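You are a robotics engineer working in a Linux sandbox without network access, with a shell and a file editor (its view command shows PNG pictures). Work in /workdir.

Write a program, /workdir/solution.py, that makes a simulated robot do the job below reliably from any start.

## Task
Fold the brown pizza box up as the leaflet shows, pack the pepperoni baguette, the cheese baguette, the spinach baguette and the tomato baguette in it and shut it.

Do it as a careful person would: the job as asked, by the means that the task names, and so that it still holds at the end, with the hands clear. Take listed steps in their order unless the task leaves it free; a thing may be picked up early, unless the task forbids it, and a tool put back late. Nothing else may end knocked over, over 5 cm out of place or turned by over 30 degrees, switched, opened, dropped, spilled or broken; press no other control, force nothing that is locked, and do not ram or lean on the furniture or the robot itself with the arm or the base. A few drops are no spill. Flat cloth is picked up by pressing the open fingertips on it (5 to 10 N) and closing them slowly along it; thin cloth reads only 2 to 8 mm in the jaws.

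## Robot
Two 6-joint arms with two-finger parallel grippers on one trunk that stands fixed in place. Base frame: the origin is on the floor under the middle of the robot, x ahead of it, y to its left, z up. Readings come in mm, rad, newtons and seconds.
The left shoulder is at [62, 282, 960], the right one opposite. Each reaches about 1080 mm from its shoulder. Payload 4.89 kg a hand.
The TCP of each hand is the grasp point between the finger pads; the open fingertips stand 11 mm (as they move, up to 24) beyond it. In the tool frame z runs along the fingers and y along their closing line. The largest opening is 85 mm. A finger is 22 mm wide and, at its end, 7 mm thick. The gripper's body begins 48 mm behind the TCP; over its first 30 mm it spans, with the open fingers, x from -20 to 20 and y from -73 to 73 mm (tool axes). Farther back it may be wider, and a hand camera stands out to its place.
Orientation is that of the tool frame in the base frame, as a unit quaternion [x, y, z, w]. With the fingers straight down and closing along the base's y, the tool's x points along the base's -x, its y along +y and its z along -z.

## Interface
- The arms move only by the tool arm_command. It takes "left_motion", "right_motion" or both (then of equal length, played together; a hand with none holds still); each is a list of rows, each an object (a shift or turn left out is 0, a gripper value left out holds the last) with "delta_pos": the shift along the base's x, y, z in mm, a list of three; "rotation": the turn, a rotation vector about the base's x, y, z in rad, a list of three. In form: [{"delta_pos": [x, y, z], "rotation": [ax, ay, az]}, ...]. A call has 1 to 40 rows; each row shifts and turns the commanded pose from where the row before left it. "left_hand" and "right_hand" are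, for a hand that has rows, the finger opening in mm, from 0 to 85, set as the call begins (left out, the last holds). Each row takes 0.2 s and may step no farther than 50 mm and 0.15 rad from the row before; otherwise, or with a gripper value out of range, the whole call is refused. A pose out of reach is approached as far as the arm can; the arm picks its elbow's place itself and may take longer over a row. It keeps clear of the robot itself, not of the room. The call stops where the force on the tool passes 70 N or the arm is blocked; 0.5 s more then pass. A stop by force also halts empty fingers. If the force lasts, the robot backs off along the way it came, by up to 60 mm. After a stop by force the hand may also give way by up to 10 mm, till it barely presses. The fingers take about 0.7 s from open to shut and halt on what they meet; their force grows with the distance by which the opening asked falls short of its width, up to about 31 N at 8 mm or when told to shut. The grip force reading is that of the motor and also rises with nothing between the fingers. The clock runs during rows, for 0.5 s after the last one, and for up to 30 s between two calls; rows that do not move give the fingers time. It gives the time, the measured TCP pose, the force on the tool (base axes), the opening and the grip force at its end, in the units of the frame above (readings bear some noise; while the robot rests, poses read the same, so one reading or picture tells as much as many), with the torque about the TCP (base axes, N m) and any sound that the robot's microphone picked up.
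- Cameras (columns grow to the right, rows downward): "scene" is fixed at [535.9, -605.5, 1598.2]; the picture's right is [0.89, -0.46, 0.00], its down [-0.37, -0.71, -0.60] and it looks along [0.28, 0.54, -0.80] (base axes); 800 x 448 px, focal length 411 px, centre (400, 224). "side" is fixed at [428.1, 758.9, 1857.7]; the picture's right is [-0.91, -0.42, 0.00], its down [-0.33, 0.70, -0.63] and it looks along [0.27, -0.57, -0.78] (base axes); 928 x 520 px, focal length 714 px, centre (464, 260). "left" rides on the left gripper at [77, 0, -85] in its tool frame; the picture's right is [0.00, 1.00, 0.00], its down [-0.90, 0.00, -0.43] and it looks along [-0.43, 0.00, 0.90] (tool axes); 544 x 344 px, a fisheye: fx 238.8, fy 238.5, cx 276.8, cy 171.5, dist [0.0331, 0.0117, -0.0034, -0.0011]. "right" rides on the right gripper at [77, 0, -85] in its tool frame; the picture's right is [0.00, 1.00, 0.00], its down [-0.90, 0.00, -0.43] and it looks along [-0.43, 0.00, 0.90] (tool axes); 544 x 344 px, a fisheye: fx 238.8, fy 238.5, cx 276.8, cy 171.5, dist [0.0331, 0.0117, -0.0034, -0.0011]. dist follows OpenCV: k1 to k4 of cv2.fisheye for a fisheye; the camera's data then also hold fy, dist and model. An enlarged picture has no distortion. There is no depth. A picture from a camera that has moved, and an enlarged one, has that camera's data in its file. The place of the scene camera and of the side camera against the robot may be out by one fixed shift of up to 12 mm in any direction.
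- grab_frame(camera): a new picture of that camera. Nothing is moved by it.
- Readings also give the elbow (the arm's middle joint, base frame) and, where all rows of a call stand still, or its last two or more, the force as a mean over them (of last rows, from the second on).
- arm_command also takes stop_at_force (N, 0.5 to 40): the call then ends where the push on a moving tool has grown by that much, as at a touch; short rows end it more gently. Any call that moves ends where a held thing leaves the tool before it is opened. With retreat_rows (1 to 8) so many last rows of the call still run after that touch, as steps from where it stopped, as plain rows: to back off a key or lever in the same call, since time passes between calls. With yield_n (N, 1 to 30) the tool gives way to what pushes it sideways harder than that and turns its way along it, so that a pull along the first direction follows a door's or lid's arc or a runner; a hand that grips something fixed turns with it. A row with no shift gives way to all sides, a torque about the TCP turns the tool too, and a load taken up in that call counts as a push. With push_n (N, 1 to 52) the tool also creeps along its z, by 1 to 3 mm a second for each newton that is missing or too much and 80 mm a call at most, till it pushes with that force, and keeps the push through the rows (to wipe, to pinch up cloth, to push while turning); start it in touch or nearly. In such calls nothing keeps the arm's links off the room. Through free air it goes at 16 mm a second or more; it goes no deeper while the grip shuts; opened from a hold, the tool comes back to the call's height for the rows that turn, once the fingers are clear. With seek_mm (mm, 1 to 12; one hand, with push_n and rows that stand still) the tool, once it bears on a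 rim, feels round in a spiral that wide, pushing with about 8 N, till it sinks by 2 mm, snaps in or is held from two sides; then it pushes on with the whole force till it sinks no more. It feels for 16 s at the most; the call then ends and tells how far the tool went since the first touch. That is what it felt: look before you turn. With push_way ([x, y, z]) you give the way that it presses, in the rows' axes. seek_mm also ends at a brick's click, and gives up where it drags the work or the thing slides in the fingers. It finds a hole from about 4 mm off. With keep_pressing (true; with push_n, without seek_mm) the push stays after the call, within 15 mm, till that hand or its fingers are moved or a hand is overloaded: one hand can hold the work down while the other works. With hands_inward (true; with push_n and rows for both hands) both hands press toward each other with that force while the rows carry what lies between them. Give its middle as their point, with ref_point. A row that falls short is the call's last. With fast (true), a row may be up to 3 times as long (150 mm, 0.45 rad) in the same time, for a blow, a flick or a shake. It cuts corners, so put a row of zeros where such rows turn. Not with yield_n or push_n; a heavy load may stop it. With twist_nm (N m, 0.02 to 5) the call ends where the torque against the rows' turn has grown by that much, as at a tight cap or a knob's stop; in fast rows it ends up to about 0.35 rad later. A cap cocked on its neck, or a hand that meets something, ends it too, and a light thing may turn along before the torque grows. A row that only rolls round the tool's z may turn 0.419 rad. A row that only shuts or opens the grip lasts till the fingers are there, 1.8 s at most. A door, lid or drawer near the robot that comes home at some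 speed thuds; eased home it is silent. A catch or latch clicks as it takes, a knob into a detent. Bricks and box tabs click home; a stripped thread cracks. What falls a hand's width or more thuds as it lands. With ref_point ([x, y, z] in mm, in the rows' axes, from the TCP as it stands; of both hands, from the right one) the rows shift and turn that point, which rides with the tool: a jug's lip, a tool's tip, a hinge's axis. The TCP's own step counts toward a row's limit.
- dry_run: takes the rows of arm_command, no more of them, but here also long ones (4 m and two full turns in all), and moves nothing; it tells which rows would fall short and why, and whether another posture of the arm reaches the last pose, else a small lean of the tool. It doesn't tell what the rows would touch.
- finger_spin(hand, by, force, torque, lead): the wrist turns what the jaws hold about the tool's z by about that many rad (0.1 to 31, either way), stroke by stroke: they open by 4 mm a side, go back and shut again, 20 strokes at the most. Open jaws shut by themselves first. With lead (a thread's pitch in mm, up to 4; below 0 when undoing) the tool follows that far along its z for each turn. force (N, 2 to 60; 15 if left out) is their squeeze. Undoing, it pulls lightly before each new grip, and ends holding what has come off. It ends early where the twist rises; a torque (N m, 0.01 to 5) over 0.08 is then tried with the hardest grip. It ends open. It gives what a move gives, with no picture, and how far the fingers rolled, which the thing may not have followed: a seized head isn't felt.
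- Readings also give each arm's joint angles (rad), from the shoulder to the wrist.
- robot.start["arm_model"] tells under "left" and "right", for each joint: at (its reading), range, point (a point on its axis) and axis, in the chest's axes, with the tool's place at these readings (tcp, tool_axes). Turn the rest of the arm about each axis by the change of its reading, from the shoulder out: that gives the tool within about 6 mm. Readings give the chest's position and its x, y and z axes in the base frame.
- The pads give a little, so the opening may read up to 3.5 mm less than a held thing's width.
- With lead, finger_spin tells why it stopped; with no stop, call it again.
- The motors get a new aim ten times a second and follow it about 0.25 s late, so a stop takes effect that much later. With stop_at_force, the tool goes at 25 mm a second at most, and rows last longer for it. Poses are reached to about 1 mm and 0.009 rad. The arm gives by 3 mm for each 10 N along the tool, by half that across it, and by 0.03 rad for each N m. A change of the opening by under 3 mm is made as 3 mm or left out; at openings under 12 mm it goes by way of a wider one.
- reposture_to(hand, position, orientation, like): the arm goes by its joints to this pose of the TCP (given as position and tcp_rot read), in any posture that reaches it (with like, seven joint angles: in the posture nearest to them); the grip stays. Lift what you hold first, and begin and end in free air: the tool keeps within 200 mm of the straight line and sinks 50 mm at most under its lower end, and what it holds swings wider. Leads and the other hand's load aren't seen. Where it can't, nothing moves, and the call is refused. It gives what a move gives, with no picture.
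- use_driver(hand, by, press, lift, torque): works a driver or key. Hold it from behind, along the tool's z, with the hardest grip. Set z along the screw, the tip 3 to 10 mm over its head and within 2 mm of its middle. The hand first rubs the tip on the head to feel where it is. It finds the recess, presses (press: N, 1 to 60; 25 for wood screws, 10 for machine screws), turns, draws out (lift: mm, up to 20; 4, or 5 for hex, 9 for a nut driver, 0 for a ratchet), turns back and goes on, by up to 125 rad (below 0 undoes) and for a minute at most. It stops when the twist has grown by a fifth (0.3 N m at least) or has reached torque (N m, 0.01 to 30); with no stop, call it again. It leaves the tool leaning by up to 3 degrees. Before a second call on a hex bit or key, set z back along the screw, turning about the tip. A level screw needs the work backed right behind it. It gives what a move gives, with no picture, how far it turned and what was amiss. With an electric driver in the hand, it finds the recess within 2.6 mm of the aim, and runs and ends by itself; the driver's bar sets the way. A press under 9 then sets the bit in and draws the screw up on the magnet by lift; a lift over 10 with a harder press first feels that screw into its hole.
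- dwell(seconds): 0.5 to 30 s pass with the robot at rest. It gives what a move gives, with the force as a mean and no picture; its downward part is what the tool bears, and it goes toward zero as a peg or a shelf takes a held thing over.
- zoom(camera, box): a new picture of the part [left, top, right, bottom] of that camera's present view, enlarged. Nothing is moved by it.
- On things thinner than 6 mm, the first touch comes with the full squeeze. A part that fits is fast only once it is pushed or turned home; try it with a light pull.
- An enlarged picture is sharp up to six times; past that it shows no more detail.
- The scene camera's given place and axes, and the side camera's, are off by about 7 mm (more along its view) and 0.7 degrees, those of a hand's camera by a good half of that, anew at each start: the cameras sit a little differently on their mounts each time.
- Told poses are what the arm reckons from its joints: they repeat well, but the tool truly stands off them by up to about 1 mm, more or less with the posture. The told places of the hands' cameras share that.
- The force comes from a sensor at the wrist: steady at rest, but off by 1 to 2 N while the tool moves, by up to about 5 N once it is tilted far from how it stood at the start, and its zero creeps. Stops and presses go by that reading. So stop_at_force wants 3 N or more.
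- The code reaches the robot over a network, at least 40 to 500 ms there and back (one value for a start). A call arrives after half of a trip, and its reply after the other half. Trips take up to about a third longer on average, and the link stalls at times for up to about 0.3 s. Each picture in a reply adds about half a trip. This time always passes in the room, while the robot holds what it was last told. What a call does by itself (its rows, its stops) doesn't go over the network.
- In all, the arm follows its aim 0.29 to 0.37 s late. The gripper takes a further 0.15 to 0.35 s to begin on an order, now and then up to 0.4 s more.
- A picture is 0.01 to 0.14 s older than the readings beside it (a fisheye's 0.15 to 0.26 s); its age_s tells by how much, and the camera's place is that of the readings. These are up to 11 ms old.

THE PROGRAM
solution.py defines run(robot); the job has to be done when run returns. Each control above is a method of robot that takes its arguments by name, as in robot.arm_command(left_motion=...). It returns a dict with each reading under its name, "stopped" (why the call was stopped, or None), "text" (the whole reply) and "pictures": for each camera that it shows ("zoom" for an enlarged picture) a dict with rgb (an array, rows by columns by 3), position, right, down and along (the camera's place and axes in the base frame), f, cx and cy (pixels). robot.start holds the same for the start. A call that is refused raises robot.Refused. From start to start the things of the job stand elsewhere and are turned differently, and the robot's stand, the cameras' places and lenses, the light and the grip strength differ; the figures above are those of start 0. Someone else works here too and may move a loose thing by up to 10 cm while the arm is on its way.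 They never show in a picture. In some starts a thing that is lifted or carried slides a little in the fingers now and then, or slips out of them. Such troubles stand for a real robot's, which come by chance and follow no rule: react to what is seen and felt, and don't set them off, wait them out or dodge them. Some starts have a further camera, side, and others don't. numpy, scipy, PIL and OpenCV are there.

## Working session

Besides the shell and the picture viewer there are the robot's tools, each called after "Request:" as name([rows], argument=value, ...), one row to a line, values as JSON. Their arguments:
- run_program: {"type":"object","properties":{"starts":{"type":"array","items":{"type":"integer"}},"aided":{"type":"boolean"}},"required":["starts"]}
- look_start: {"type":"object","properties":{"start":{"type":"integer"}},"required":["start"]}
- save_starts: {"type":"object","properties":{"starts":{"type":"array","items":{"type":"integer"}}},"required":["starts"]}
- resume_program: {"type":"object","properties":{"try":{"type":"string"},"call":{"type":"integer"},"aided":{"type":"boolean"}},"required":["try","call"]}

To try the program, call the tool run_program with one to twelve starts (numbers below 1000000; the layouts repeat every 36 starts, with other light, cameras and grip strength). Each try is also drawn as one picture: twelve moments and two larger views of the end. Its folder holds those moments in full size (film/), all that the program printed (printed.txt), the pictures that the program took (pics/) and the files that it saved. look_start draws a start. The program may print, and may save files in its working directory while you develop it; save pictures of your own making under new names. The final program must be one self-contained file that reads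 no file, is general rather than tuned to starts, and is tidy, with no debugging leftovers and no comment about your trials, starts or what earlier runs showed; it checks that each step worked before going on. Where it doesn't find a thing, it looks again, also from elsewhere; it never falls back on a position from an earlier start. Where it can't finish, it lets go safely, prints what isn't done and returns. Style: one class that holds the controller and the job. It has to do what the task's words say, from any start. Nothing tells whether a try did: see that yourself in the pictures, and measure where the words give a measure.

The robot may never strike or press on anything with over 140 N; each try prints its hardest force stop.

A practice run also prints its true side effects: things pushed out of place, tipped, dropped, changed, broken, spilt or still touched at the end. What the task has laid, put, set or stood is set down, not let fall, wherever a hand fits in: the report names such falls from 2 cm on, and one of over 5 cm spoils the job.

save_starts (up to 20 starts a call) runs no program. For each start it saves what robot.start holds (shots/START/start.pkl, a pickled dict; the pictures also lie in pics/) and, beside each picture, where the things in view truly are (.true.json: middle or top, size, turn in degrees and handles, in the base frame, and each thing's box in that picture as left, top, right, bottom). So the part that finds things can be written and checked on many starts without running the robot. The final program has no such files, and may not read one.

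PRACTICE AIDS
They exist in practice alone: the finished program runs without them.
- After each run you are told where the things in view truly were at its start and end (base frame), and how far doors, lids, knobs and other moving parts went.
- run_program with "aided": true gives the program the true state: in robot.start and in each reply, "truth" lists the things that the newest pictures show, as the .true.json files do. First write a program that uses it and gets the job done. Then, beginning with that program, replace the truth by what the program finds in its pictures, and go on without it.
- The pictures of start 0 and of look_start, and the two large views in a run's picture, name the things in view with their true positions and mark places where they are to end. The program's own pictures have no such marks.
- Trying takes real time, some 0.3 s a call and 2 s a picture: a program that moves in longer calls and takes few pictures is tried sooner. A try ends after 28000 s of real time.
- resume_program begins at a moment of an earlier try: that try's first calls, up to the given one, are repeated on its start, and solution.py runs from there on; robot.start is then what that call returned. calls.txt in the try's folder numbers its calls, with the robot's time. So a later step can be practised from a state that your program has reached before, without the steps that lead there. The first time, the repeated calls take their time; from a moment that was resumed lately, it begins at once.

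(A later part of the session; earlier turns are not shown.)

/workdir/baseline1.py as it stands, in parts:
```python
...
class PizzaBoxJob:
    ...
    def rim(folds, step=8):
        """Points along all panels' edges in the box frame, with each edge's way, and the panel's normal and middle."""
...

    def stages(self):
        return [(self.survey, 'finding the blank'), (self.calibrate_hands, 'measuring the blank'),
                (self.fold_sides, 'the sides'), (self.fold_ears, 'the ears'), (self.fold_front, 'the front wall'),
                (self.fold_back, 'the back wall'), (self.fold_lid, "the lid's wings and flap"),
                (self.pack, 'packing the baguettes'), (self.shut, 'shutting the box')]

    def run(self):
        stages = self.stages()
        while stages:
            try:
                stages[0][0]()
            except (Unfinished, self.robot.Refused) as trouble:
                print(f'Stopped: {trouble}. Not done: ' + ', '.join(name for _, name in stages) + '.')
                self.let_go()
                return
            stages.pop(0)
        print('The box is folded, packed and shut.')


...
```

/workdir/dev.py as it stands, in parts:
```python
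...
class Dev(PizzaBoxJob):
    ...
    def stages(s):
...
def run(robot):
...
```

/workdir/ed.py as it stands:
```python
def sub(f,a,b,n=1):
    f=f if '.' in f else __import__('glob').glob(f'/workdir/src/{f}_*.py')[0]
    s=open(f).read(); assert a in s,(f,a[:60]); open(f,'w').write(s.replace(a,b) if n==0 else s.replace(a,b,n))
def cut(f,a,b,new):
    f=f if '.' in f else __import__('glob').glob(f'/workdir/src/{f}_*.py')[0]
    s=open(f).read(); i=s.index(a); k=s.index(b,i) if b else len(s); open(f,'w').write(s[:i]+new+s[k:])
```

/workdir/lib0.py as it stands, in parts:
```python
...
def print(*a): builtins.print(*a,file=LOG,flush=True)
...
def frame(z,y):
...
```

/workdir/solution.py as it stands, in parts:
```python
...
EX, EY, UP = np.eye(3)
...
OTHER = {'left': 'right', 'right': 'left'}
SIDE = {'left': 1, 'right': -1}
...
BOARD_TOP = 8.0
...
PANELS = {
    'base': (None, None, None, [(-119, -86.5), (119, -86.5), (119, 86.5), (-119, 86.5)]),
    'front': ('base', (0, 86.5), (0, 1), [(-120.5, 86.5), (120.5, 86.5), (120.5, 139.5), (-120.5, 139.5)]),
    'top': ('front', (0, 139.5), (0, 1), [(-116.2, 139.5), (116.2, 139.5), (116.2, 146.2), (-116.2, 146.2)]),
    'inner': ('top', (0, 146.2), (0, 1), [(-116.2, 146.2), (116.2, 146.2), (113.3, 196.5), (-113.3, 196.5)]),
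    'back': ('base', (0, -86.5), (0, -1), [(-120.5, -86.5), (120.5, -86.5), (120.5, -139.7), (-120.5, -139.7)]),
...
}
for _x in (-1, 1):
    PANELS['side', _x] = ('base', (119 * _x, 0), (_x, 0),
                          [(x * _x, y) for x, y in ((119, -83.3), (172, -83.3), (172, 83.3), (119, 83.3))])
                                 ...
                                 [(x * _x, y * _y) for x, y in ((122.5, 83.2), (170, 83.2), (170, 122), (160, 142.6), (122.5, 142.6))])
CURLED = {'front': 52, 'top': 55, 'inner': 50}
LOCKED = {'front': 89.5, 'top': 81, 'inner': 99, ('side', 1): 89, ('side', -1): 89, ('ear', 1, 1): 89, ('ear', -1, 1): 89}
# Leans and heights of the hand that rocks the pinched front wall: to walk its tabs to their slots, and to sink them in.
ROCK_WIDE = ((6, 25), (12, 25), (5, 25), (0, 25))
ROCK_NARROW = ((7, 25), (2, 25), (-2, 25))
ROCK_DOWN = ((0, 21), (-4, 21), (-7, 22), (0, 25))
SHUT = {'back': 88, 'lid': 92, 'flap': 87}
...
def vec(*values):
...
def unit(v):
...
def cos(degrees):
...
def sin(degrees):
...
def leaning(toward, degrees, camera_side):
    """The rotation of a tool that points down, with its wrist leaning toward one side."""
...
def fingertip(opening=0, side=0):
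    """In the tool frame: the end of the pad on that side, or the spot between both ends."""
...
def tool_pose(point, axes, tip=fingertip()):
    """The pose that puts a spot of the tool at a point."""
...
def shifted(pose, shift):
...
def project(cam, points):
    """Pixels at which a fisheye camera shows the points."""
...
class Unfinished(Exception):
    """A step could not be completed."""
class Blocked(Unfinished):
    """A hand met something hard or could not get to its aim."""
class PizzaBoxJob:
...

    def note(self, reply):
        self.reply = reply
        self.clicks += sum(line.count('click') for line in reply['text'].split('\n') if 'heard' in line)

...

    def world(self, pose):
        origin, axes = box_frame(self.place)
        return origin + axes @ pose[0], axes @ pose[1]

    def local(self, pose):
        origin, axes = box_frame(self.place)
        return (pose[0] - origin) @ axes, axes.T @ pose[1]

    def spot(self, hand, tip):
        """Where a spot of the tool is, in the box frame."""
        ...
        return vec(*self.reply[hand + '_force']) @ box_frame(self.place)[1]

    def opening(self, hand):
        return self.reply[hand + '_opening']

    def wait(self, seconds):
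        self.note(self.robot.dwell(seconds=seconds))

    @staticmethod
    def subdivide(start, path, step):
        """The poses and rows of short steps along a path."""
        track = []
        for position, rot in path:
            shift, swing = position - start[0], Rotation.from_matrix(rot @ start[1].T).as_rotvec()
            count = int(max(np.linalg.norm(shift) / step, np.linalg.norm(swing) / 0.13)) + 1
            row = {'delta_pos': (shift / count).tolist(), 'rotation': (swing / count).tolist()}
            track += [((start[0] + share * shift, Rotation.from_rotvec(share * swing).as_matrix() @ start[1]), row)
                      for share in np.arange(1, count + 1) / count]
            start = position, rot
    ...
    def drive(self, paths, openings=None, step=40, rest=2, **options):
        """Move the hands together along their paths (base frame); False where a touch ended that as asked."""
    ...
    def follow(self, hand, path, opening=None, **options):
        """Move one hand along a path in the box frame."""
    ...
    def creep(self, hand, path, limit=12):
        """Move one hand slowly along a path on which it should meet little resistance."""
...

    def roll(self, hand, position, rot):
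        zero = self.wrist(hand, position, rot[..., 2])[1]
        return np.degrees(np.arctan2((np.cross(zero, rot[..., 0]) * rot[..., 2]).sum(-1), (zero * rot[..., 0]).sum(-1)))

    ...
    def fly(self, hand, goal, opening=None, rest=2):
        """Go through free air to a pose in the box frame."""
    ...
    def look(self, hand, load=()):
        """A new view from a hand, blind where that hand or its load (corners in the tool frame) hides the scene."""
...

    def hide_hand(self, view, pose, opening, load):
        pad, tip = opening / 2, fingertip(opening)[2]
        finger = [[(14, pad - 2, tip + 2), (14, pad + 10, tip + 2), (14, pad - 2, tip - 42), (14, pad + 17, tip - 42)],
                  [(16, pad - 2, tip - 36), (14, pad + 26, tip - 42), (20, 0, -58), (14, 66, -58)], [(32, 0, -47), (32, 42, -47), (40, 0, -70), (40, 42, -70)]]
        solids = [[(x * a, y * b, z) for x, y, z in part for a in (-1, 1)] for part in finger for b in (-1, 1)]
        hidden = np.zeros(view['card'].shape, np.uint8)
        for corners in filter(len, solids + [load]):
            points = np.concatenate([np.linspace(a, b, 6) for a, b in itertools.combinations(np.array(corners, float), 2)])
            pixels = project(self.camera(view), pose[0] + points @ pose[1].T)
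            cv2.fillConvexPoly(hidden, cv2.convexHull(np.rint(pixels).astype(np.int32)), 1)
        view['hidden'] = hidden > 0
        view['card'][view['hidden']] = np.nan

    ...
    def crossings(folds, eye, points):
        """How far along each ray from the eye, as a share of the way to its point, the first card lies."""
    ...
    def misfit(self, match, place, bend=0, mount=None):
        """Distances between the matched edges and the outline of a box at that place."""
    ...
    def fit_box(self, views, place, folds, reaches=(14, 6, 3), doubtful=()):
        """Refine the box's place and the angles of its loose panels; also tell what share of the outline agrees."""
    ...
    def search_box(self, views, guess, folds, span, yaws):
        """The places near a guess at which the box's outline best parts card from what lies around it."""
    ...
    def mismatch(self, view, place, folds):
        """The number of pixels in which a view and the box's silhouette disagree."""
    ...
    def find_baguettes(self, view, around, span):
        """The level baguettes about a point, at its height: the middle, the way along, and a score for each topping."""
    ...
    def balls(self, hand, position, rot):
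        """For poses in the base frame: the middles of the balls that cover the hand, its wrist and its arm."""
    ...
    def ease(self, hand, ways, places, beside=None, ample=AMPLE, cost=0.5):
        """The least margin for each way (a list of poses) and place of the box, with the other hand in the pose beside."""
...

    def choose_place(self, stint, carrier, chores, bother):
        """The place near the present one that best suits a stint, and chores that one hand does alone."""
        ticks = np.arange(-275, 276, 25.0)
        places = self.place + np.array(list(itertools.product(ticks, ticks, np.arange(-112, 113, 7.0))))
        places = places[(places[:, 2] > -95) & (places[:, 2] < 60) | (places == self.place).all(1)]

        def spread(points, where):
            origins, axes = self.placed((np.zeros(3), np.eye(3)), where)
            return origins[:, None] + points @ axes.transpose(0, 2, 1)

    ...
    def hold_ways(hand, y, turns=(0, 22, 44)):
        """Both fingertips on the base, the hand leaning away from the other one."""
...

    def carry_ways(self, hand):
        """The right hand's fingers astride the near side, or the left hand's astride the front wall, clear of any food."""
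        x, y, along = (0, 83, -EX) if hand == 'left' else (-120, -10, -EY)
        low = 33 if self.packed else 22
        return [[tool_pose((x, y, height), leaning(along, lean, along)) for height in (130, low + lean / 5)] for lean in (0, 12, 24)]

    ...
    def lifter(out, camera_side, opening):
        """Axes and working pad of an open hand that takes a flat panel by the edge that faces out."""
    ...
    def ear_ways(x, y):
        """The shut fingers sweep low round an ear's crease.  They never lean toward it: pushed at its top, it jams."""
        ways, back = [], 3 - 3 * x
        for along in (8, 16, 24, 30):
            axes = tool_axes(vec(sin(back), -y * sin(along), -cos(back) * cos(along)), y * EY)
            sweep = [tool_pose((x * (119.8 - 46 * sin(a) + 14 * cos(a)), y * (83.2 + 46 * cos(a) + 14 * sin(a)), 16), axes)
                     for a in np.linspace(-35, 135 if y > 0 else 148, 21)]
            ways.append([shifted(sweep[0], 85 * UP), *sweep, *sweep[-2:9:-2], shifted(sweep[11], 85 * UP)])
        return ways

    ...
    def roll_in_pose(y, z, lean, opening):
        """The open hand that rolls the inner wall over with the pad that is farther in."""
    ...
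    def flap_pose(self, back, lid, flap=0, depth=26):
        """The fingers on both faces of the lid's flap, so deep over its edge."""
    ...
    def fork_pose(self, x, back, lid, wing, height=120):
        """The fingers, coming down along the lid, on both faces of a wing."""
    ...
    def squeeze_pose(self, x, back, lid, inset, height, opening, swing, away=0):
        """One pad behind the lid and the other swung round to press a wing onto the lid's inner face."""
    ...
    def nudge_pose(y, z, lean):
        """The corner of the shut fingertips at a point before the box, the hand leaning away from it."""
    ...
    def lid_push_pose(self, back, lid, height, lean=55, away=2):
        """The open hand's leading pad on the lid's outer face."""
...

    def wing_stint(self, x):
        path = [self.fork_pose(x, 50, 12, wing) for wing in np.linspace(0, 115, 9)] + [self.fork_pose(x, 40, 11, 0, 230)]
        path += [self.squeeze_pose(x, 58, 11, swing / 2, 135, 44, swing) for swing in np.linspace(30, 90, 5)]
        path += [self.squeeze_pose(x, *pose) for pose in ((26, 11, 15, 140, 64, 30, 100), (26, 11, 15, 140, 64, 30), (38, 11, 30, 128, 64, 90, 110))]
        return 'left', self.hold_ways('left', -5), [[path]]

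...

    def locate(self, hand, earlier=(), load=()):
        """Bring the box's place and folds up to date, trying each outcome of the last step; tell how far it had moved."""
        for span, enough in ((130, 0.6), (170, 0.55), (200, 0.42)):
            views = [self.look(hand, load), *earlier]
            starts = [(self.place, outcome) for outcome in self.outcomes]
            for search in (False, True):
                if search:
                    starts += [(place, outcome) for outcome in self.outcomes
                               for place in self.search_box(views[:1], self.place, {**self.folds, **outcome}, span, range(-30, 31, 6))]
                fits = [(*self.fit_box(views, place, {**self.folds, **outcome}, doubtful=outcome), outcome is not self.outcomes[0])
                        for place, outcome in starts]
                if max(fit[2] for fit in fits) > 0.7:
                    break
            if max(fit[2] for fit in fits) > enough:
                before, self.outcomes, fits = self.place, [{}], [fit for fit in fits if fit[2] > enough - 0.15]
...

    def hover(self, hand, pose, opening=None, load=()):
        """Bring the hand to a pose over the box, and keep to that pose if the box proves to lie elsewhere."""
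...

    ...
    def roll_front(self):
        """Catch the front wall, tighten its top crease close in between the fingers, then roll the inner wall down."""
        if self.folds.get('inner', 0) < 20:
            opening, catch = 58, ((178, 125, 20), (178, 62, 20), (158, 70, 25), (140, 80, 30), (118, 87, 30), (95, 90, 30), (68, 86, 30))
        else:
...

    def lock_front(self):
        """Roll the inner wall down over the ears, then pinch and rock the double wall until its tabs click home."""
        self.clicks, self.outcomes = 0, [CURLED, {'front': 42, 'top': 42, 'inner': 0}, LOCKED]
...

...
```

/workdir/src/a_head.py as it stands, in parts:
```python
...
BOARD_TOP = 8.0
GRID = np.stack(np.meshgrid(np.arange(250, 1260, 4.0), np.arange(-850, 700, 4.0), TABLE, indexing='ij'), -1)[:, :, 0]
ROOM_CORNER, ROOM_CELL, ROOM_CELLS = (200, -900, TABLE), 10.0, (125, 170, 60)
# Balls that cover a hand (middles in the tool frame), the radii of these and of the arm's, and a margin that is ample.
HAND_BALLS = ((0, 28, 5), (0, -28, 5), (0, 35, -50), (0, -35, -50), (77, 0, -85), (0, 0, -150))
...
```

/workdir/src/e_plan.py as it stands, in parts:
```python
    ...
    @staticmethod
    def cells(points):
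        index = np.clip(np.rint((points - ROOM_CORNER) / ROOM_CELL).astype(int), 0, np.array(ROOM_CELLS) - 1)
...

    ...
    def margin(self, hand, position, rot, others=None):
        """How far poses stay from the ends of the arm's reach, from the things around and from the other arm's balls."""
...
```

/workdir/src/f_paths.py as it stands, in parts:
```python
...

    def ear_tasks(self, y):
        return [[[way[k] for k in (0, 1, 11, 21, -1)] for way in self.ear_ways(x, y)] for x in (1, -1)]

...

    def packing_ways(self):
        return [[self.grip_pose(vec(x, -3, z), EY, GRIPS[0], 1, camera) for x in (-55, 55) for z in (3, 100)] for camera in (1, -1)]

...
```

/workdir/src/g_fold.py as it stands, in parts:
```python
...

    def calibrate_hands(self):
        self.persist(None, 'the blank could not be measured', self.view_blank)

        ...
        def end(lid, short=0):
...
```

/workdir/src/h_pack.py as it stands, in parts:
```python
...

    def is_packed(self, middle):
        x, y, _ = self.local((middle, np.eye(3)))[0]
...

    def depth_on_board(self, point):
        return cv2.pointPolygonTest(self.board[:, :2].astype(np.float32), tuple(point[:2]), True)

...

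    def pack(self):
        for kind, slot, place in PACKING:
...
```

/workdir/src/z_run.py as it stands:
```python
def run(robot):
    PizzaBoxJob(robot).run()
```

```bash
cd /workdir && cp -r src /tmp/src_ctx10 && cat > wrap.py <<'EOF'
"""wrap long lines in src at the shallowest break inside brackets"""
import glob,ast,io,tokenize
LIM=120
def source(): return ''.join(open(f).read() for f in sorted(glob.glob('src/[a-z]_*.py')))
before=ast.dump(ast.parse(source()))
def breaks(text):
    """line number -> list of (col, depth, align, penalty)"""
    out={}; stack=[]; prev=None
    for t in tokenize.generate_tokens(io.StringIO(text).readline):
        if t.type in (tokenize.NL,tokenize.NEWLINE,tokenize.INDENT,tokenize.DEDENT,tokenize.COMMENT): prev=None; continue
        if stack and prev is not None and t.start[1]>prev.end[1]:
            pen=0 if t.string=='for' else 0.2 if t.string in ('if','and','or') else 0.3 if prev.string==',' else 0.6 if t.string in '+-&|' else 1.2 if t.string in '*/' else None
            if prev.string==',' and stack[-1][1]: pen=None
            if pen is not None: out.setdefault(t.start[0],[]).append((t.start[1],len(stack),stack[-1][0],pen+stack[-1][2]))
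        if t.type==tokenize.OP and t.string in '([{':
            sub=t.string=='[' and prev is not None and prev.end==t.start and prev.string not in '([{*'
            stack.append([t.end[1],False,3 if sub else stack[-1][2] if stack else 0])
        elif t.type==tokenize.OP and t.string in ')]}': stack.pop()
        elif stack and t.string=='for': stack[-1][1]=True
        elif stack and t.string=='in': stack[-1][1]=False
        prev=t
    return out
files=sorted(glob.glob('src/[a-z]_*.py'))
for _ in range(3):
    B=breaks(source()); n=0
    for f in files:
        lines=open(f).read().splitlines(); new=[]
        for l in lines:
            n+=1
            c=[(d+p+0.012*abs(col-(al+len(l)-col)),col,al) for col,d,al,p in B.get(n,[]) if col<=LIM+1 and al+len(l)-col<=LIM and col-al>8 and al<=75]
            if len(l)>LIM and c:
                _,col,al=min(c); new+=[l[:col].rstrip(),' '*al+l[col:]]
            else: new.append(l)
        open(f,'w').write('\n'.join(new)+'\n')
assert ast.dump(ast.parse(source()))==before
EOF
python wrap.py && diff -r /tmp/src_ctx10 src | grep '^>' | cut -c3- ; echo ======; awk 'length>120{print FILENAME": "FNR": "$0}' src/*.py
```

```text
                          [(x * _x, y) for x, y in ((114.6, -145), (130, -151.5), (146, -168),
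                                                    (160, -193.6), (160, -277), (114.6, -295))])
    PANELS['tab', _x] = ('inner', (0, 196.5), (0, 1),
                         [(x * _x, y) for x, y in ((49, 196.5), (84, 196.5), (83, 200), (50, 200))])
                                 [(x * _x, y * _y)
                                  for x, y in ((122.5, 83.2), (170, 83.2), (170, 122), (160, 142.6), (122.5, 142.6))])
LOCKED = {'front': 89.5, 'top': 81, 'inner': 99, ('side', 1): 89,
          ('side', -1): 89, ('ear', 1, 1): 89, ('ear', -1, 1): 89}
GRIPS = ((0, 0, 0, 0), (15, 15, 0, 0), (20, 25, 0, 0), (20, 20, 10, 0),
         (28, 30, 10, 0), (30, 35, 10, 15), (30, 35, 10, 28))
    return [np.array([(*corner, 0) for corner in PANELS[name][3]], float) @ rot.T + shift
            for name, (rot, shift) in panel_frames(folds).items()]
        self.base = {hand: np.add(robot.start['chest position'], robot.start['arm_model'][hand]['point'][0])
                     for hand in HANDS}
            self.note(self.robot.arm_command(**{hand + '_motion': [row for _, row in track[:40]]
                                                for hand, track in tracks.items()}, **options))
            paths = {hand: [pose for pose, _ in track[done:max(length - rest, done + 1)]]
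                     for hand, track in tracks.items()}
                  [(16, pad - 2, tip - 36), (14, pad + 26, tip - 42), (20, 0, -58), (14, 66, -58)],
                  [(32, 0, -47), (32, 42, -47), (40, 0, -70), (40, 42, -70)]]
            points = np.concatenate([np.linspace(a, b, 6)
                                     for a, b in itertools.combinations(np.array(corners, float), 2)])
                rows += [(a + (b - a) * (k + 0.5) / count, unit(b - a), rot[:, 2], corners.mean(0))
                         for k in range(count)]
        free = np.isinf(self.crossings(folds, eye,
                                       points + 2 * out)) & np.isinf(self.crossings(folds, eye, points + 9 * out))
        return ((pixels - match['target'])
                * match['across']).sum(1) + cam['swell'] * np.linalg.norm(match['across'], axis=1)
            sway = np.array([self.rim({**folds, name: folds.get(name, 0) + 1})[0] - rim
                             for name in loose]).reshape(-1, *rim.shape)
                return np.concatenate([np.sign(misfits) * reach / 3 * np.sqrt(np.log1p((3 * misfits / reach) ** 2)),
                                       trust * x])
                inside, outside = (sample(view['card'], cam, shifts[:, None] + origin + (points + k * out) @ axes.T)
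                                   for k in (-12, 12))
                return np.concatenate([0.3 * self.misfit(m, x[:3], 0, mounts[m['view']['hand']])
                                       for m in matches] + [0.4 * x[3:] / spread])
            x = least_squares(errors, np.concatenate([self.place, *(self.mount[h] for h in HANDS)]),
                              loss='soft_l1', f_scale=0.5).x
        slopes = np.array([np.gradient(cv2.GaussianBlur(self.table_map(v, np.log(v['grey'] + 6)), (5, 5), 1.3))
                           for v in views])
            totals = np.convolve(totals, [1, 2, 3, 3, 2, 1],
                                 'same') * (ticks[1:] < (self.board.mean(0) - origin) @ inward - 50)
        food, blueness = (sample(np.where(view['hidden'], np.nan, image), cam, grid)
                          for image in (food, log[..., 2] - log[..., 0]))
            return np.hypot(np.maximum(np.abs(points @ way) - 46, 0),
                            np.maximum(np.abs(points @ np.cross(UP, way)) - 4, 0)) - 19
        return np.stack([position + rot @ spot for spot in HAND_BALLS]
                        + [centre, knuckle] + [self.base[hand] + spot for spot in arm], -2)
        limits = [1.5 * (REACH - stretch), stretch - 180,
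                  np.linalg.norm((balls[:, count] - self.base[hand])[:, :2], axis=1) - 295,
        margins = [np.min([self.margin(hand, *self.placed(pose, places), others) for pose in way], axis=0)
                   for way in ways]
        return np.array([np.min([own] + [self.ease(OTHER[holder], ways, places, hold[-1]).max(0) for ways in tasks],
                                axis=0)
        rim = np.maximum(np.vstack([self.rim(self.folds, 40)[0], *panel_corners(self.folds)]),
                         (-np.inf, -np.inf, BOARD_TOP))
        return [[tool_pose((0.8 * angle, y, height), leaning(away, 35, -away), fingertip(50))
                 for height in (110, 20, -3)]
        return [[tool_pose((x, y, height), leaning(along, lean, along)) for height in (130, low + lean / 5)]
                for lean in (0, 12, 24)]
        reach = (53 - short,
                 max(53 - 0.3 * short - lap / max(sin(angle), 1e-3), 0)) if angle <= 90 else (53 - lap, 53 - lap)
            sweep = [tool_pose((x * (119.8 - 46 * sin(a) + 14 * cos(a)), y * (83.2 + 46 * cos(a) + 14 * sin(a)), 16),
                               axes)
        back = unit(UP + np.tan(np.radians(along)) * lengthwise
                    + side * np.tan(np.radians(across)) * np.cross(UP, lengthwise))
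        wall = [self.front_pose(0, 116), self.front_pose(115, 76),
                self.roll_in_pose(178, 62, 20, 58), self.roll_in_pose(76, 11, 0, 12)]
        path = [tool_pose((0, -352, 100), *self.lifter(-EY, -EX, 85))] + [self.flap_pose(back, 22)
                                                                          for back in (13, 50, 91)]
        path = [self.fork_pose(x, 50, 12, wing)
                for wing in np.linspace(0, 115, 9)] + [self.fork_pose(x, 40, 11, 0, 230)]
        path += [self.squeeze_pose(x, *pose) for pose in ((26, 11, 15, 140, 64, 30, 100),
                                                          (26, 11, 15, 140, 64, 30), (38, 11, 30, 128, 64, 90, 110))]
        return [[self.grip_pose(vec(x, -3, z), EY, GRIPS[0], 1, camera) for x in (-55, 55) for z in (3, 100)]
                for camera in (1, -1)]
        path = [self.lid_push_pose(39, 15, 240, 55, 50), self.lid_push_pose(39, 15, 150, 55, 30),
                self.straddle_pose(50), self.straddle_pose(1)]
        return 'left', [[self.nudge_pose(*pose)
                         for pose in ((135, 135, 35), (90, 42, 45), (55, 120, 10), (72, 66, 28))]], [[path]]
            self.drive({hand: self.glide(hand, self.aim[hand], goals[hand]) for hand in HANDS},
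                       dict.fromkeys(HANDS, 85), rest=3)
            self.place, _, share = max((self.fit_box(views, guess, {}, (16, 10, 6)) for guess in guesses),
                                       key=lambda fit: fit[2])
                               for place in self.search_box(views[:1], self.place, {**self.folds, **outcome},
                                                            span, range(-30, 31, 6))]
                fits = [(*self.fit_box(views, place, {**self.folds, **outcome}, doubtful=outcome),
                         outcome is not self.outcomes[0])
                self.place, self.folds = min(fits, key=lambda fit: sum(self.mismatch(view, *fit[:2])
                                                                       for view in views) + 120 * fit[3])[:2]
            return [(a, np.interp(a, (0, 22, 45, 70, 90, 110, 122), (110 - preload, 108 - preload, 97, 89, 83, 78, 74)))
                    for a in angles]
            opening, catch = 58, ((178, 125, 20), (178, 62, 20), (158, 70, 25),
                                  (140, 80, 30), (118, 87, 30), (95, 90, 30), (68, 86, 30))
                     (45, 38, 13, 47), (48, 27, 8, 45), (58, 17, 3, 34),
                     (68, 13, 0, 23), (76, 11, 0, 12))[opening < 50:]:
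        self.outcomes = [{'back': self.folds.get('back', 0), 'lid': self.folds.get('lid', 0), **outcome}
                         for outcome in self.outcomes]
            self.follow('right', [tool_pose(end(lid, preload) - 1.5 * UP + shift, axes, tip)
                                  for lid in np.linspace(0, 21, 14)], rest=6)
            self.follow('right', [self.flap_pose(angle, 22)
                                  for angle in (*np.arange(max(back, 16), 55, 1.5), *np.linspace(57, 91, 11))])
        squeeze([(ahead, 11, inset, height, 33, swing)
                 for inset, height, swing in np.linspace((30, 134, 58), (50, 128, 90), 7)])
            for one in self.find_baguettes(self.look('left'),
                                           self.world((vec(*spot[:2], BOARD_TOP + 12), np.eye(3)))[0], 330):
                chosen = max(itertools.permutations(found[:len(kinds)]),
                             key=lambda order: sum(one[2][name] for one, name in zip(order, kinds)))
                 for grip, end, side, camera in itertools.product(GRIPS, (1, -1), (1, -1), (-1, 1))
                 if side == 1 or grip[2]]
        gaps = np.array([(card.query(position + HAND_BALLS[body] @ rot.T)[0] - RADII[body]).min()
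                         for (position, rot), _ in grips])
        take, put = grips[(np.minimum(ease, 4 * ease) + 2 * np.minimum(gaps + 6, 0)
                           - 0.2 * np.arange(len(ways))).argmax()]
        food = np.nan_to_num(self.food(self.look('left'),
                                       middle + ticks[:, None, None] * way + ticks[:, None] * across))
            return 23 + max(self.depth_on_board(middle + end * way + box_frame(self.place)[1] @ shift)
                            for end in (-47, 0, 47))
        ajar = [{'back': b, 'lid': l, 'flap': f}
                for b, l, f in ((88, 85, 25), (80, 70, 60), (55, 55, 60), (42, 20, 60), (20, 45, 65))]
        self.creep('right',
                   [self.lid_push_pose(*angles, 150) for angles in np.linspace((back, lid), (72, max(lid, 18)), 9)]
                   + [self.lid_push_pose(angle, max(lid, 20), height)
                      for angle, height in ((78, 110), (84, 80), (90, 70))])
        together([self.nudge_pose(72, z, 28) for z in np.linspace(82, 66, 7)],
                 [self.straddle_pose(rise) for rise in np.linspace(18, 8, 7)])
        together([self.nudge_pose(55, z, 10) for z in np.linspace(85, 58, 7)],
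                 [self.straddle_pose(rise) for rise in np.linspace(8, 1, 7)])
======
src/b_motion.py: 108:         heading = np.arctan2(out[..., 1], out[..., 0]) + SIDE[hand] * np.arcsin(134 / np.maximum(np.hypot(out[..., 0], out[..., 1]), 135))
src/b_motion.py: 122:             position, fingers = start[0] + share * (goal[0] - start[0]), unit(start[1][:, 2] * (1 - share) + goal[1][:, 2] * share)
src/d_scene.py: 59:         sound = (np.linalg.norm(back - marks, axis=2)[:, 0] < 0.4) & (np.linalg.norm(project(eyes[1], points) - there[:, 0], axis=1) < 0.7)
src/d_scene.py: 66:         """How much each point of a level grid looks like a baguette: warm, on the board but not blue, or in the box but unlike card."""
src/d_scene.py: 116:             if green > -0.06 and np.abs(middle - around).max() < span - 60 and cv2.pointPolygonTest(area, tuple(middle[:2]), True) > -110:
src/e_plan.py: 34:         """How far poses stay from the ends of the arm's reach, from the things around and from the other arm's balls."""
src/e_plan.py: 41:             squares = (balls ** 2).sum(2)[:, :, None] + (others ** 2).sum(2)[:, None] - 2 * balls @ others.transpose(0, 2, 1)
src/e_plan.py: 55:         """The least margin for each way (a list of poses) and place of the box, with the other hand in the pose beside."""
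src/f_paths.py: 12:         """The right hand's fingers astride the near side, or the left hand's astride the front wall, clear of any food."""
src/f_paths.py: 75:         point = crease + x * EX * (114.6 - inset) + height * along - 1.5 * normal - 10 * sideways + opening / 2 * span - away * fingers
src/f_paths.py: 107:     # A stint: the hand that holds the box down, its ways to do so, and for each task of the other hand the possible ways.
src/g_fold.py: 28:         """Bring the box's place and folds up to date, trying each outcome of the last step; tell how far it had moved."""
src/g_fold.py: 133:         """Do a step, which tells whether it worked, with the box held down if there is a stint; try again if need be."""
src/g_fold.py: 145:         """Ease the fingers off whatever they hold, and lift both hands clear; the one that holds the box down goes last."""
src/g_fold.py: 158:         """Set the pad down beside a flat edge and press on that; tell how far off the edge is, and the pad's preload."""
src/g_fold.py: 306:         """Pinch the lid's far end and pull it over so that the back wall is creased; slowly while that meets the ears."""
src/h_pack.py: 29:         """The easiest grip on a baguette (base frame): the poses for taking it and for setting it down, and the opening."""
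src/h_pack.py: 59:         """Press the shut fingertips on a baguette that they cannot get round, and draw it aside, but not against the board."""
src/h_pack.py: 104:         """Lower a baguette, trying farther along where it lands on a wall and aside where on a neighbour; tell where the hand ends."""
src/h_pack.py: 117:         """Take a load (corners in the tool frame) to a pose in the box frame, higher wherever it would dip to the walls."""
src/h_pack.py: 123:         """Carry a baguette into the box, or back again if the box is out of reach or sight; tell whether it got there."""
src/h_pack.py: 144:         """Free both hands, and shift the open box unless it has so much margin for the left hand's chores and for shutting."""
```

```bash
cd /workdir && cat > /tmp/fix.py <<'EOF'
import sys; sys.path.insert(0,'/workdir')
from ed import *
cut('a',"for _x in (-1, 1):\n","CURLED =",'''SIDE_OUTLINE = ((119, -83.3), (172, -83.3), (172, 83.3), (119, 83.3))
WING_OUTLINE = ((114.6, -145), (130, -151.5), (146, -168), (160, -193.6), (160, -277), (114.6, -295))
TAB_OUTLINE = ((49, 196.5), (84, 196.5), (83, 200), (50, 200))
EAR_OUTLINE = ((122.5, 83.2), (170, 83.2), (170, 122), (160, 142.6), (122.5, 142.6))
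for _x in (-1, 1):
    PANELS['side', _x] = 'base', (119 * _x, 0), (_x, 0), [(x * _x, y) for x, y in SIDE_OUTLINE]
    PANELS['wing', _x] = 'lid', (114.6 * _x, 0), (_x, 0), [(x * _x, y) for x, y in WING_OUTLINE]
    PANELS['tab', _x] = 'inner', (0, 196.5), (0, 1), [(x * _x, y) for x, y in TAB_OUTLINE]
    for _y in (-1, 1):
        PANELS['ear', _x, _y] = ('side', _x), (0, 83.2 * _y), (0, _y), [(x * _x, y * _y) for x, y in EAR_OUTLINE]
# Folds give each panel's angle to its parent: of the front wall half rolled, of the locked tray, and of the shut lid.
''')
sub('a','''LOCKED = {'front': 89.5, 'top': 81, 'inner': 99, ('side', 1): 89,
          ('side', -1): 89, ('ear', 1, 1): 89, ('ear', -1, 1): 89}
''','''LOCKED = {'front': 89.5, 'top': 81, 'inner': 99,
          ('side', 1): 89, ('side', -1): 89, ('ear', 1, 1): 89, ('ear', -1, 1): 89}
SHUT = {'back': 88, 'lid': 92, 'flap': 87}
''')
sub('a','''(0, 25))
SHUT = {'back': 88, 'lid': 92, 'flap': 87}
''','''(0, 25))
''')
sub('b','''            self.note(self.robot.arm_command(**{hand + '_motion': [row for _, row in track[:40]]
                                                for hand, track in tracks.items()}, **options))
''','''            motions = {hand + '_motion': [row for _, row in track[:40]] for hand, track in tracks.items()}
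            self.note(self.robot.arm_command(**motions, **options))
''')
sub('b','''        heading = np.arctan2(out[..., 1], out[..., 0]) + SIDE[hand] * np.arcsin(134 / np.maximum(np.hypot(out[..., 0], out[..., 1]), 135))
''','''        distance = np.maximum(np.hypot(out[..., 0], out[..., 1]), 135)
        heading = np.arctan2(out[..., 1], out[..., 0]) + SIDE[hand] * np.arcsin(134 / distance)
''')
sub('b','''            position, fingers = start[0] + share * (goal[0] - start[0]), unit(start[1][:, 2] * (1 - share) + goal[1][:, 2] * share)
''','''            position = start[0] + share * (goal[0] - start[0])
            fingers = unit(start[1][:, 2] * (1 - share) + goal[1][:, 2] * share)
''')
sub('b','''    def note(self, reply):
''','''    def note(self, reply):
        """Keep the latest readings, and count the clicks that were heard."""
''')
sub('b','''    def world(self, pose):
''','''    def world(self, pose):
        """A pose in the box frame as one in the base frame."""
''')
sub('b','''    def local(self, pose):
''','''    def local(self, pose):
        """A pose in the base frame as one in the box frame."""
''')
sub('b','''    def roll(self, hand, position, rot):
''','''    def roll(self, hand, position, rot):
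        """The angle of the wrist's last joint."""
''')
sub('c','''    def hide_hand(self, view, pose, opening, load):
''','''    def hide_hand(self, view, pose, opening, load):
        """Mark the pixels that the fingers, the palm and the load cover."""
''')
sub('c','''        free = np.isinf(self.crossings(folds, eye,
                                       points + 2 * out)) & np.isinf(self.crossings(folds, eye, points + 9 * out))
''','''        free = np.isinf([self.crossings(folds, eye, points + beyond * out) for beyond in (2, 9)]).all(0)
''')
sub('c','''        return ((pixels - match['target'])
                * match['across']).sum(1) + cam['swell'] * np.linalg.norm(match['across'], axis=1)
''','''        across = match['across']
        return ((pixels - match['target']) * across).sum(1) + cam['swell'] * np.linalg.norm(across, axis=1)
''')
sub('c','''                return np.concatenate([0.3 * self.misfit(m, x[:3], 0, mounts[m['view']['hand']])
                                       for m in matches] + [0.4 * x[3:] / spread])
''','''                misfits = [0.3 * self.misfit(m, x[:3], 0, mounts[m['view']['hand']]) for m in matches]
                return np.concatenate([*misfits, 0.4 * x[3:] / spread])
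''')
sub('d','''            totals = np.convolve(totals, [1, 2, 3, 3, 2, 1],
                                 'same') * (ticks[1:] < (self.board.mean(0) - origin) @ inward - 50)
''','''            before_board = ticks[1:] < (self.board.mean(0) - origin) @ inward - 50
            totals = np.convolve(totals, [1, 2, 3, 3, 2, 1], 'same') * before_board
''')
sub('d','''        sound = (np.linalg.norm(back - marks, axis=2)[:, 0] < 0.4) & (np.linalg.norm(project(eyes[1], points) - there[:, 0], axis=1) < 0.7)
''','''        sound = np.linalg.norm(back - marks, axis=2)[:, 0] < 0.4
        sound &= np.linalg.norm(project(eyes[1], points) - there[:, 0], axis=1) < 0.7
''')
sub('d','''"""How much each point of a level grid looks like a baguette: warm, on the board but not blue, or in the box but unlike card."""''',
'''"""How much each point of a level grid looks like food: warm, not blue on the board, or not card in the box."""''')
sub('d','''            if green > -0.06 and np.abs(middle - around).max() < span - 60 and cv2.pointPolygonTest(area, tuple(middle[:2]), True) > -110:
''','''            nearby = cv2.pointPolygonTest(area, tuple(middle[:2]), True) > -110
            if nearby and green > -0.06 and np.abs(middle - around).max() < span - 60:
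''')
sub('e','''"""How far poses stay from the ends of the arm's reach, from the things around and from the other arm's balls."""''',
'''"""How far poses stay from the ends of the arm's reach, the things around and the other arm's balls."""''')
sub('e','''            squares = (balls ** 2).sum(2)[:, :, None] + (others ** 2).sum(2)[:, None] - 2 * balls @ others.transpose(0, 2, 1)
''','''            products = balls @ others.transpose(0, 2, 1)
            squares = (balls ** 2).sum(2)[:, :, None] + (others ** 2).sum(2)[:, None] - 2 * products
''')
sub('e','''"""The least margin for each way (a list of poses) and place of the box, with the other hand in the pose beside."""''',
'''"""The least margin for each way (a list of poses) and place of the box, with the other hand beside it."""''')
cut('e','''        return np.array([np.min([own] + [self.ease(OTHER''','''
    def choose_place''','''        margins = [[own] + [self.ease(OTHER[holder], ways, places, hold[-1]).max(0) for ways in tasks]
                   for hold, own in zip(holds, self.ease(holder, holds, places))]
        return np.min(margins, axis=1)
''')
cut('f','''        return [[tool_pose((0.8 * angle''','''
    def carry_ways''','''        return [[tool_pose((0.8 * angle, y, z), leaning(away, 35, -away), fingertip(50)) for z in (110, 20, -3)]
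                for angle, away in aways]
''')
sub('f','''"""The right hand's fingers astride the near side, or the left hand's astride the front wall, clear of any food."""''',
'''"""The right fingers astride the near side, or the left ones astride the front wall, clear of any food."""''')
cut('f','''        reach = (53 - short,''','''
    @staticmethod
    def ear_ways''','''        out, up = 53 - lap, 53 - lap
        if angle <= 90:
            out, up = 53 - short, max(53 - 0.3 * short - lap / max(sin(angle), 1e-3), 0)
        return tool_pose((x * (119 + out * cos(angle)), -20, up * sin(angle)), *self.lifter(x * EX, -EY, 85))
''')
cut('f','''            sweep = [tool_pose((x * (119.8''','''            ways.append([shifted(sweep[0]''','''            arc = [(119.8 - 46 * sin(a) + 14 * cos(a), 83.2 + 46 * cos(a) + 14 * sin(a))
                   for a in np.linspace(-35, 135 if y > 0 else 148, 21)]
            sweep = [tool_pose((x * u, y * v, 16), axes) for u, v in arc]
''')
sub('f','''        point = crease + x * EX * (114.6 - inset) + height * along - 1.5 * normal - 10 * sideways + opening / 2 * span - away * fingers
''','''        behind = crease + x * EX * (114.6 - inset) + height * along - 1.5 * normal
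        point = behind - 10 * sideways + opening / 2 * span - away * fingers
''')
sub('f','''    # A stint: the hand that holds the box down, its ways to do so, and for each task of the other hand the possible ways.
''','''    # A stint: the hand that holds the box down, its ways to do so, and the ways for each task of the other hand.
''')
cut('f','''        path = [tool_pose((0, -352, 100)''','''
    def wing_stint''','''        path = [tool_pose((0, -352, 100), *self.lifter(-EY, -EX, 85)), self.flap_pose(55, 12, 0, -30)]
        path += [self.flap_pose(back, 22) for back in (13, 50, 91)]
        return 'left', self.hold_ways('left', 10), [[path]]
''')
sub('f','''        path = [self.fork_pose(x, 50, 12, wing)
                for wing in np.linspace(0, 115, 9)] + [self.fork_pose(x, 40, 11, 0, 230)]
''','''        path = [self.fork_pose(x, 40, 11, 0, 230)]
        path += [self.fork_pose(x, 50, 12, wing) for wing in np.linspace(0, 115, 9)]
''')
sub('f','''        path += [self.squeeze_pose(x, *pose) for pose in ((26, 11, 15, 140, 64, 30, 100),
                                                          (26, 11, 15, 140, 64, 30), (38, 11, 30, 128, 64, 90, 110))]
''','''        path += [self.squeeze_pose(x, 26, 11, 15, 140, 64, 30, away) for away in (100, 0)]
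        path += [self.squeeze_pose(x, 38, 11, 30, 128, 64, 90, 110)]
''')
sub('f','''        return 'left', [[self.nudge_pose(*pose)
                         for pose in ((135, 135, 35), (90, 42, 45), (55, 120, 10), (72, 66, 28))]], [[path]]
''','''        nudges = [self.nudge_pose(*pose) for pose in ((135, 135, 35), (90, 42, 45), (55, 120, 10), (72, 66, 28))]
        return 'left', [nudges], [[path]]
''')
cut('g','''    def locate(self''','''    def hover(''','''    def fit_outcomes(self, views, span):
        """Fit the box for each outcome of the last step, searching around only if it isn't where it was."""
        def fit(place, outcome):
            unexpected = outcome is not self.outcomes[0]
            return *self.fit_box(views, place, {**self.folds, **outcome}, doubtful=outcome), unexpected

        fits = [fit(self.place, outcome) for outcome in self.outcomes]
        if max(share for _, _, share, _ in fits) <= 0.7:
            for outcome in self.outcomes:
                places = self.search_box(views[:1], self.place, {**self.folds, **outcome}, span, range(-30, 31, 6))
                fits += [fit(place, outcome) for place in places]
        return fits

    def locate(self, hand, earlier=(), load=()):
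        """Bring the box's place and folds up to date, stepping back if the view is poor; tell how far it had moved."""
        for span, enough in ((130, 0.6), (170, 0.55), (200, 0.42)):
            views = [self.look(hand, load), *earlier]
            fits = [fit for fit in self.fit_outcomes(views, span) if fit[2] > enough - 0.15]
            if any(fit[2] > enough for fit in fits):
                costs = [sum(self.mismatch(view, place, folds) for view in views) + 120 * unexpected
                         for place, folds, _, unexpected in fits]
                before, self.outcomes = self.place, [{}]
                self.place, self.folds = fits[np.argmin(costs)][:2]
                if self.stint and np.linalg.norm(self.spot(self.stint[0], fingertip(50)) - self.held_at) > 25:
                    raise Blocked('the box has slid under the hand that holds it')
                return np.linalg.norm((self.place - before) * (1, 1, 3))
            position, rot = self.aim[hand]
            self.drive({hand: [(position + 40 * unit(self.base[hand] - position) + 70 * UP, rot)]}, rest=3)
        raise Unfinished('the box was lost from sight')

''')
sub('g','''"""Do a step, which tells whether it worked, with the box held down if there is a stint; try again if need be."""''',
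'''"""Do a step until it tells that it worked, with the box held down if there is a stint."""''')
sub('g','''"""Ease the fingers off whatever they hold, and lift both hands clear; the one that holds the box down goes last."""''',
'''"""Ease the fingers off whatever they hold and lift both hands clear, the one on the box's base last."""''')
sub('g','''"""Set the pad down beside a flat edge and press on that; tell how far off the edge is, and the pad's preload."""''',
'''"""Set the pad down beside a flat edge and press on that; tell how far off it is, and the pad's preload."""''')
sub('g','''"""Pinch the lid's far end and pull it over so that the back wall is creased; slowly while that meets the ears."""''',
'''"""Pinch the lid's far end and pull it over to crease the back wall, slowly while that meets the ears."""''')
sub('g','''            return [(a, np.interp(a, (0, 22, 45, 70, 90, 110, 122), (110 - preload, 108 - preload, 97, 89, 83, 78, 74)))
                    for a in angles]
''','''            radii = 110 - preload, 108 - preload, 97, 89, 83, 78, 74
            return zip(angles, np.interp(angles, (0, 22, 45, 70, 90, 110, 122), radii))
''')
cut('g','''        if self.folds.get('inner', 0) < 20:
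''','''
    def lock_front''','''        opening, catch, roll = 58, CATCH_FLAT, ROLL_IN
        if self.folds.get('inner', 0) >= 20:
            opening, catch, roll = 40, CATCH_CURLED, ROLL_IN[1:]
        self.fly('left', self.roll_in_pose(*catch[0], opening), opening)
        self.follow('left', [self.roll_in_pose(*catch[1], opening)])
        self.follow('left', [self.roll_in_pose(*pose, opening) for pose in catch[2:]], step=8, rest=0)
        for pose in roll:
            self.follow('left', [self.roll_in_pose(*pose)], pose[3], step=6)
''')
sub('a','''# Leans and heights of the hand''','''# Y, Z and lean of the pad that catches the inner wall, flat or half rolled; the same, with the opening, to roll it in.
CATCH_FLAT = ((178, 125, 20), (178, 62, 20), (158, 70, 25), (140, 80, 30), (118, 87, 30), (95, 90, 30), (68, 86, 30))
CATCH_CURLED = ((115, 125, 35), (115, 61, 35), (92, 62, 35), (78, 66, 32))
ROLL_IN = ((56, 74, 27, 50), (62, 62, 22, 36), (67, 51, 15, 24), (65, 57, 20, 27), (50, 55, 20, 42),
           (45, 38, 13, 47), (48, 27, 8, 45), (58, 17, 3, 34), (68, 13, 0, 23), (76, 11, 0, 12))
# Leans and heights of the hand''')
sub('h','''            for one in self.find_baguettes(self.look('left'),
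                                           self.world((vec(*spot[:2], BOARD_TOP + 12), np.eye(3)))[0], 330):
''','''            around = self.world((vec(*spot[:2], BOARD_TOP + 12), np.eye(3)))[0]
            for one in self.find_baguettes(self.look('left'), around, 330):
''')
sub('h','''"""The easiest grip on a baguette (base frame): the poses for taking it and for setting it down, and the opening."""''',
'''"""The easiest grip on a baguette (base frame): the poses to take it and to set it down, and the opening."""''')
sub('h','''        take, put = grips[(np.minimum(ease, 4 * ease) + 2 * np.minimum(gaps + 6, 0)
                           - 0.2 * np.arange(len(ways))).argmax()]
''','''        scores = np.minimum(ease, 4 * ease) + 2 * np.minimum(gaps + 6, 0) - 0.2 * np.arange(len(ways))
        take, put = grips[scores.argmax()]
''')
sub('h','''        food = np.nan_to_num(self.food(self.look('left'),
                                       middle + ticks[:, None, None] * way + ticks[:, None] * across))
''','''        grid = middle + ticks[:, None, None] * way + ticks[:, None] * across
        food = np.nan_to_num(self.food(self.look('left'), grid))
''')
sub('h','''"""Press the shut fingertips on a baguette that they cannot get round, and draw it aside, but not against the board."""''',
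'''"""Press the shut fingertips on a baguette that they can't get round, and draw it aside, clear of the board."""''')
sub('h','''"""Lower a baguette, trying farther along where it lands on a wall and aside where on a neighbour; tell where the hand ends."""''',
'''"""Lower a baguette, feeling along if it meets a wall and aside if a neighbour; tell where the hand ends."""''')
sub('h','''"""Take a load (corners in the tool frame) to a pose in the box frame, higher wherever it would dip to the walls."""''',
'''"""Take a load (corners in the tool frame) to a pose in the box frame, keeping it above the walls."""''')
sub('h','''"""Carry a baguette into the box, or back again if the box is out of reach or sight; tell whether it got there."""''',
'''"""Carry a baguette into the box, or back if the box is out of reach or sight; tell whether it got there."""''')
sub('h','''"""Free both hands, and shift the open box unless it has so much margin for the left hand's chores and for shutting."""''',
'''"""Free both hands, and shift the open box if it has less margin for the left hand's chores or for shutting."""''')
sub('h','''        self.creep('right',
                   [self.lid_push_pose(*angles, 150) for angles in np.linspace((back, lid), (72, max(lid, 18)), 9)]
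                   + [self.lid_push_pose(angle, max(lid, 20), height)
                      for angle, height in ((78, 110), (84, 80), (90, 70))])
''','''        pushes = [(*angles, 150) for angles in np.linspace((back, lid), (72, max(lid, 18)), 9)]
        pushes += [(angle, max(lid, 20), height) for angle, height in ((78, 110), (84, 80), (90, 70))]
        self.creep('right', [self.lid_push_pose(*push) for push in pushes])
''')
EOF
python /tmp/fix.py; awk 'length>120{print FILENAME": "FNR": "$0}' src/*.py; python --version; python build.py final; cat > lint.py <<'EOF'
import ast,re,builtins
s=open('solution.py').read(); t=ast.parse(s)
names={n.id for n in ast.walk(t) if isinstance(n,ast.Name) and isinstance(n.ctx,ast.Load)}; attrs={n.attr for n in ast.walk(t) if isinstance(n,ast.Attribute)}
for n in ast.walk(t):
    if isinstance(n,ast.FunctionDef):
        if n.name not in names|attrs and n.name not in ('__init__',): print('unused def',n.name)
        st={x.id for x in ast.walk(n) if isinstance(x,ast.Name) and isinstance(x.ctx,ast.Store)}|{a.arg for a in n.args.args}
        ld={x.id for x in ast.walk(n) if isinstance(x,ast.Name) and isinstance(x.ctx,ast.Load)}
        if st-ld-{'_','self'}: print('unused var',n.name,st-ld-{'_','self'})
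stored={x.id for x in ast.walk(t) if isinstance(x,ast.Name) and isinstance(x.ctx,ast.Store)}|{a.arg for a in ast.walk(t) if isinstance(a,ast.arg)}|{n.name for n in ast.walk(t) if isinstance(n,(ast.FunctionDef,ast.ClassDef))}|{a.asname or a.name for a in ast.walk(t) if isinstance(a,ast.alias)}|{n.name for n in ast.walk(t) if isinstance(n,ast.ExceptHandler)}
print('undefined',names-stored-set(dir(builtins))); print('unused global',{x for x in stored if x not in names|attrs and x.isupper()}, {a.asname or a.name for a in ast.walk(t) if isinstance(a,ast.alias)}-names)
defs={n.name for n in ast.walk(t) if isinstance(n,ast.FunctionDef)}|{n.attr for n in ast.walk(t) if isinstance(n,ast.Attribute) and isinstance(n.ctx,ast.Store)}
print('undefined attr',{n.attr for n in ast.walk(t) if isinstance(n,ast.Attribute) and isinstance(n.value,ast.Name) and n.value.id=='self'}-defs)
print('no doc',[n.name for c in t.body if isinstance(c,ast.ClassDef) for n in c.body if isinstance(n,ast.FunctionDef) and not ast.get_docstring(n)])
EOF
python lint.py
```

```text
Python 3.13.15
1573 lines
undefined set()Traceback (most recent call last):
  File "/workdir/lint.py", line 11, in <module>
    print('undefined',names-stored-set(dir(builtins))); print('unused global',{x for x in stored if x not in names|attrs and x.isupper()}, {a.asname or a.name for a in ast.walk(t) if isinstance(a,ast.alias)}-names)
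                                                                                                                             ^^^^^^^^^
AttributeError: 'NoneType' object has no attribute 'isupper'
```

```bash
cd /workdir && sed -i 's/if x not in names|attrs and x.isupper()/if x and x not in names|attrs and x.isupper()/' lint.py && python lint.py
```

```text
undefined set()
unused global set() set()
undefined attr set()
no doc ['__init__', 'pose', 'opening', 'wait', 'cells', 'ear_tasks', 'side_stint', 'front_stint', 'back_stint', 'wing_stint', 'flap_stint', 'packing_ways', 'shut_stint', 'calibrate_hands', 'is_packed', 'depth_on_board', 'pack', 'stages', 'run']
```

```bash
cd /workdir && python - <<'EOF'
from ed import *
def doc(f,head,text): sub(f,head+'\n',head+'\n        """'+text+'"""\n')
doc('e','    def cells(points):','Indices of the points in the table of distances.')
doc('f','    def ear_tasks(self, y):','The chief poses of the ways to fold the two front ears or the two back ones.')
doc('f','    def packing_ways(self):','The poses in which the left hand sets baguettes down, with its camera to either end.')
doc('g','    def calibrate_hands(self):','Learn how the hand cameras sit, with the flat blank as the target.')
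doc('h','    def is_packed(self, middle):','Whether a baguette with this middle (base frame) is one that has been packed.')
doc('h','    def depth_on_board(self, point):',"How far a point (base frame) lies within the board's rim.")
doc('h','    def pack(self):','Put the baguettes into the open box, in the order of the task.')
doc('y','    def stages(self):','The stages of the job, each with the words for what it does.')
doc('y','    def run(self):','Do the stages in turn; if one cannot be finished, let go and tell what is left.')
sub('y','except (Unfinished, self.robot.Refused) as trouble:','except (Unfinished, self.robot.Refused, ValueError, cv2.error) as trouble:')
sub('a','''# Balls that cover a hand (middles in the tool frame), the radii of these and of the arm's, and a margin that is ample.''','''# Balls that cover a hand (middles in the tool frame), the radii of these and of the arm's, and an ample margin.''')
sub('a','''GRID = np.stack(''','''# Points on the table at which pictures are laid flat, and the cells in which distances to obstacles are kept.
GRID = np.stack(''')
EOF
awk 'length>120{print FILENAME": "FNR": "$0}' src/*.py; python build.py final && python lint.py && python - <<'EOF'
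# compare old and new pose functions
import glob,numpy as np
def load(d):
    g={}; exec(''.join(open(f).read() for f in sorted(glob.glob(d+'/[a-y]_*.py'))),g); j=g['PizzaBoxJob'].__new__(g['PizzaBoxJob']); j.packed=[]; return g,j
(g0,a),(g1,b)=load('/tmp/src_ctx10'),load('src')
def flat(x):
    if isinstance(x,str): return []
    if isinstance(x,np.ndarray): return list(x.ravel())
    if isinstance(x,(list,tuple)): return [v for y in x for v in flat(y)]
    return [x]
for n,args in (('side_stint',(1,)),('side_stint',(-1,)),('front_stint',()),('back_stint',()),('wing_stint',(1,)),('flap_stint',()),('shut_stint',()),('ear_ways',(1,-1)),('side_pose',(1,50,3,12)),('side_pose',(-1,120,0,12)),('squeeze_pose',(1,50,11,30,128,44,70,20))):
    print(n,np.allclose(sorted(flat(getattr(a,n)(*args))),sorted(flat(getattr(b,n)(*args)))),end='; ')
print(list(g0['PANELS'])==list(g1['PANELS']), all(g0['PANELS'][k]==g1['PANELS'][k] for k in g0['PANELS']))
EOF
```

```text
1583 lines
undefined set()
unused global set() set()
undefined attr set()
no doc ['__init__', 'pose', 'opening', 'wait', 'side_stint', 'front_stint', 'back_stint', 'wing_stint', 'flap_stint', 'shut_stint']
side_stint True; side_stint True; front_stint True; back_stint True; wing_stint True; flap_stint True; shut_stint True; ear_ways True; side_pose True; side_pose True; squeeze_pose True; True True
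```

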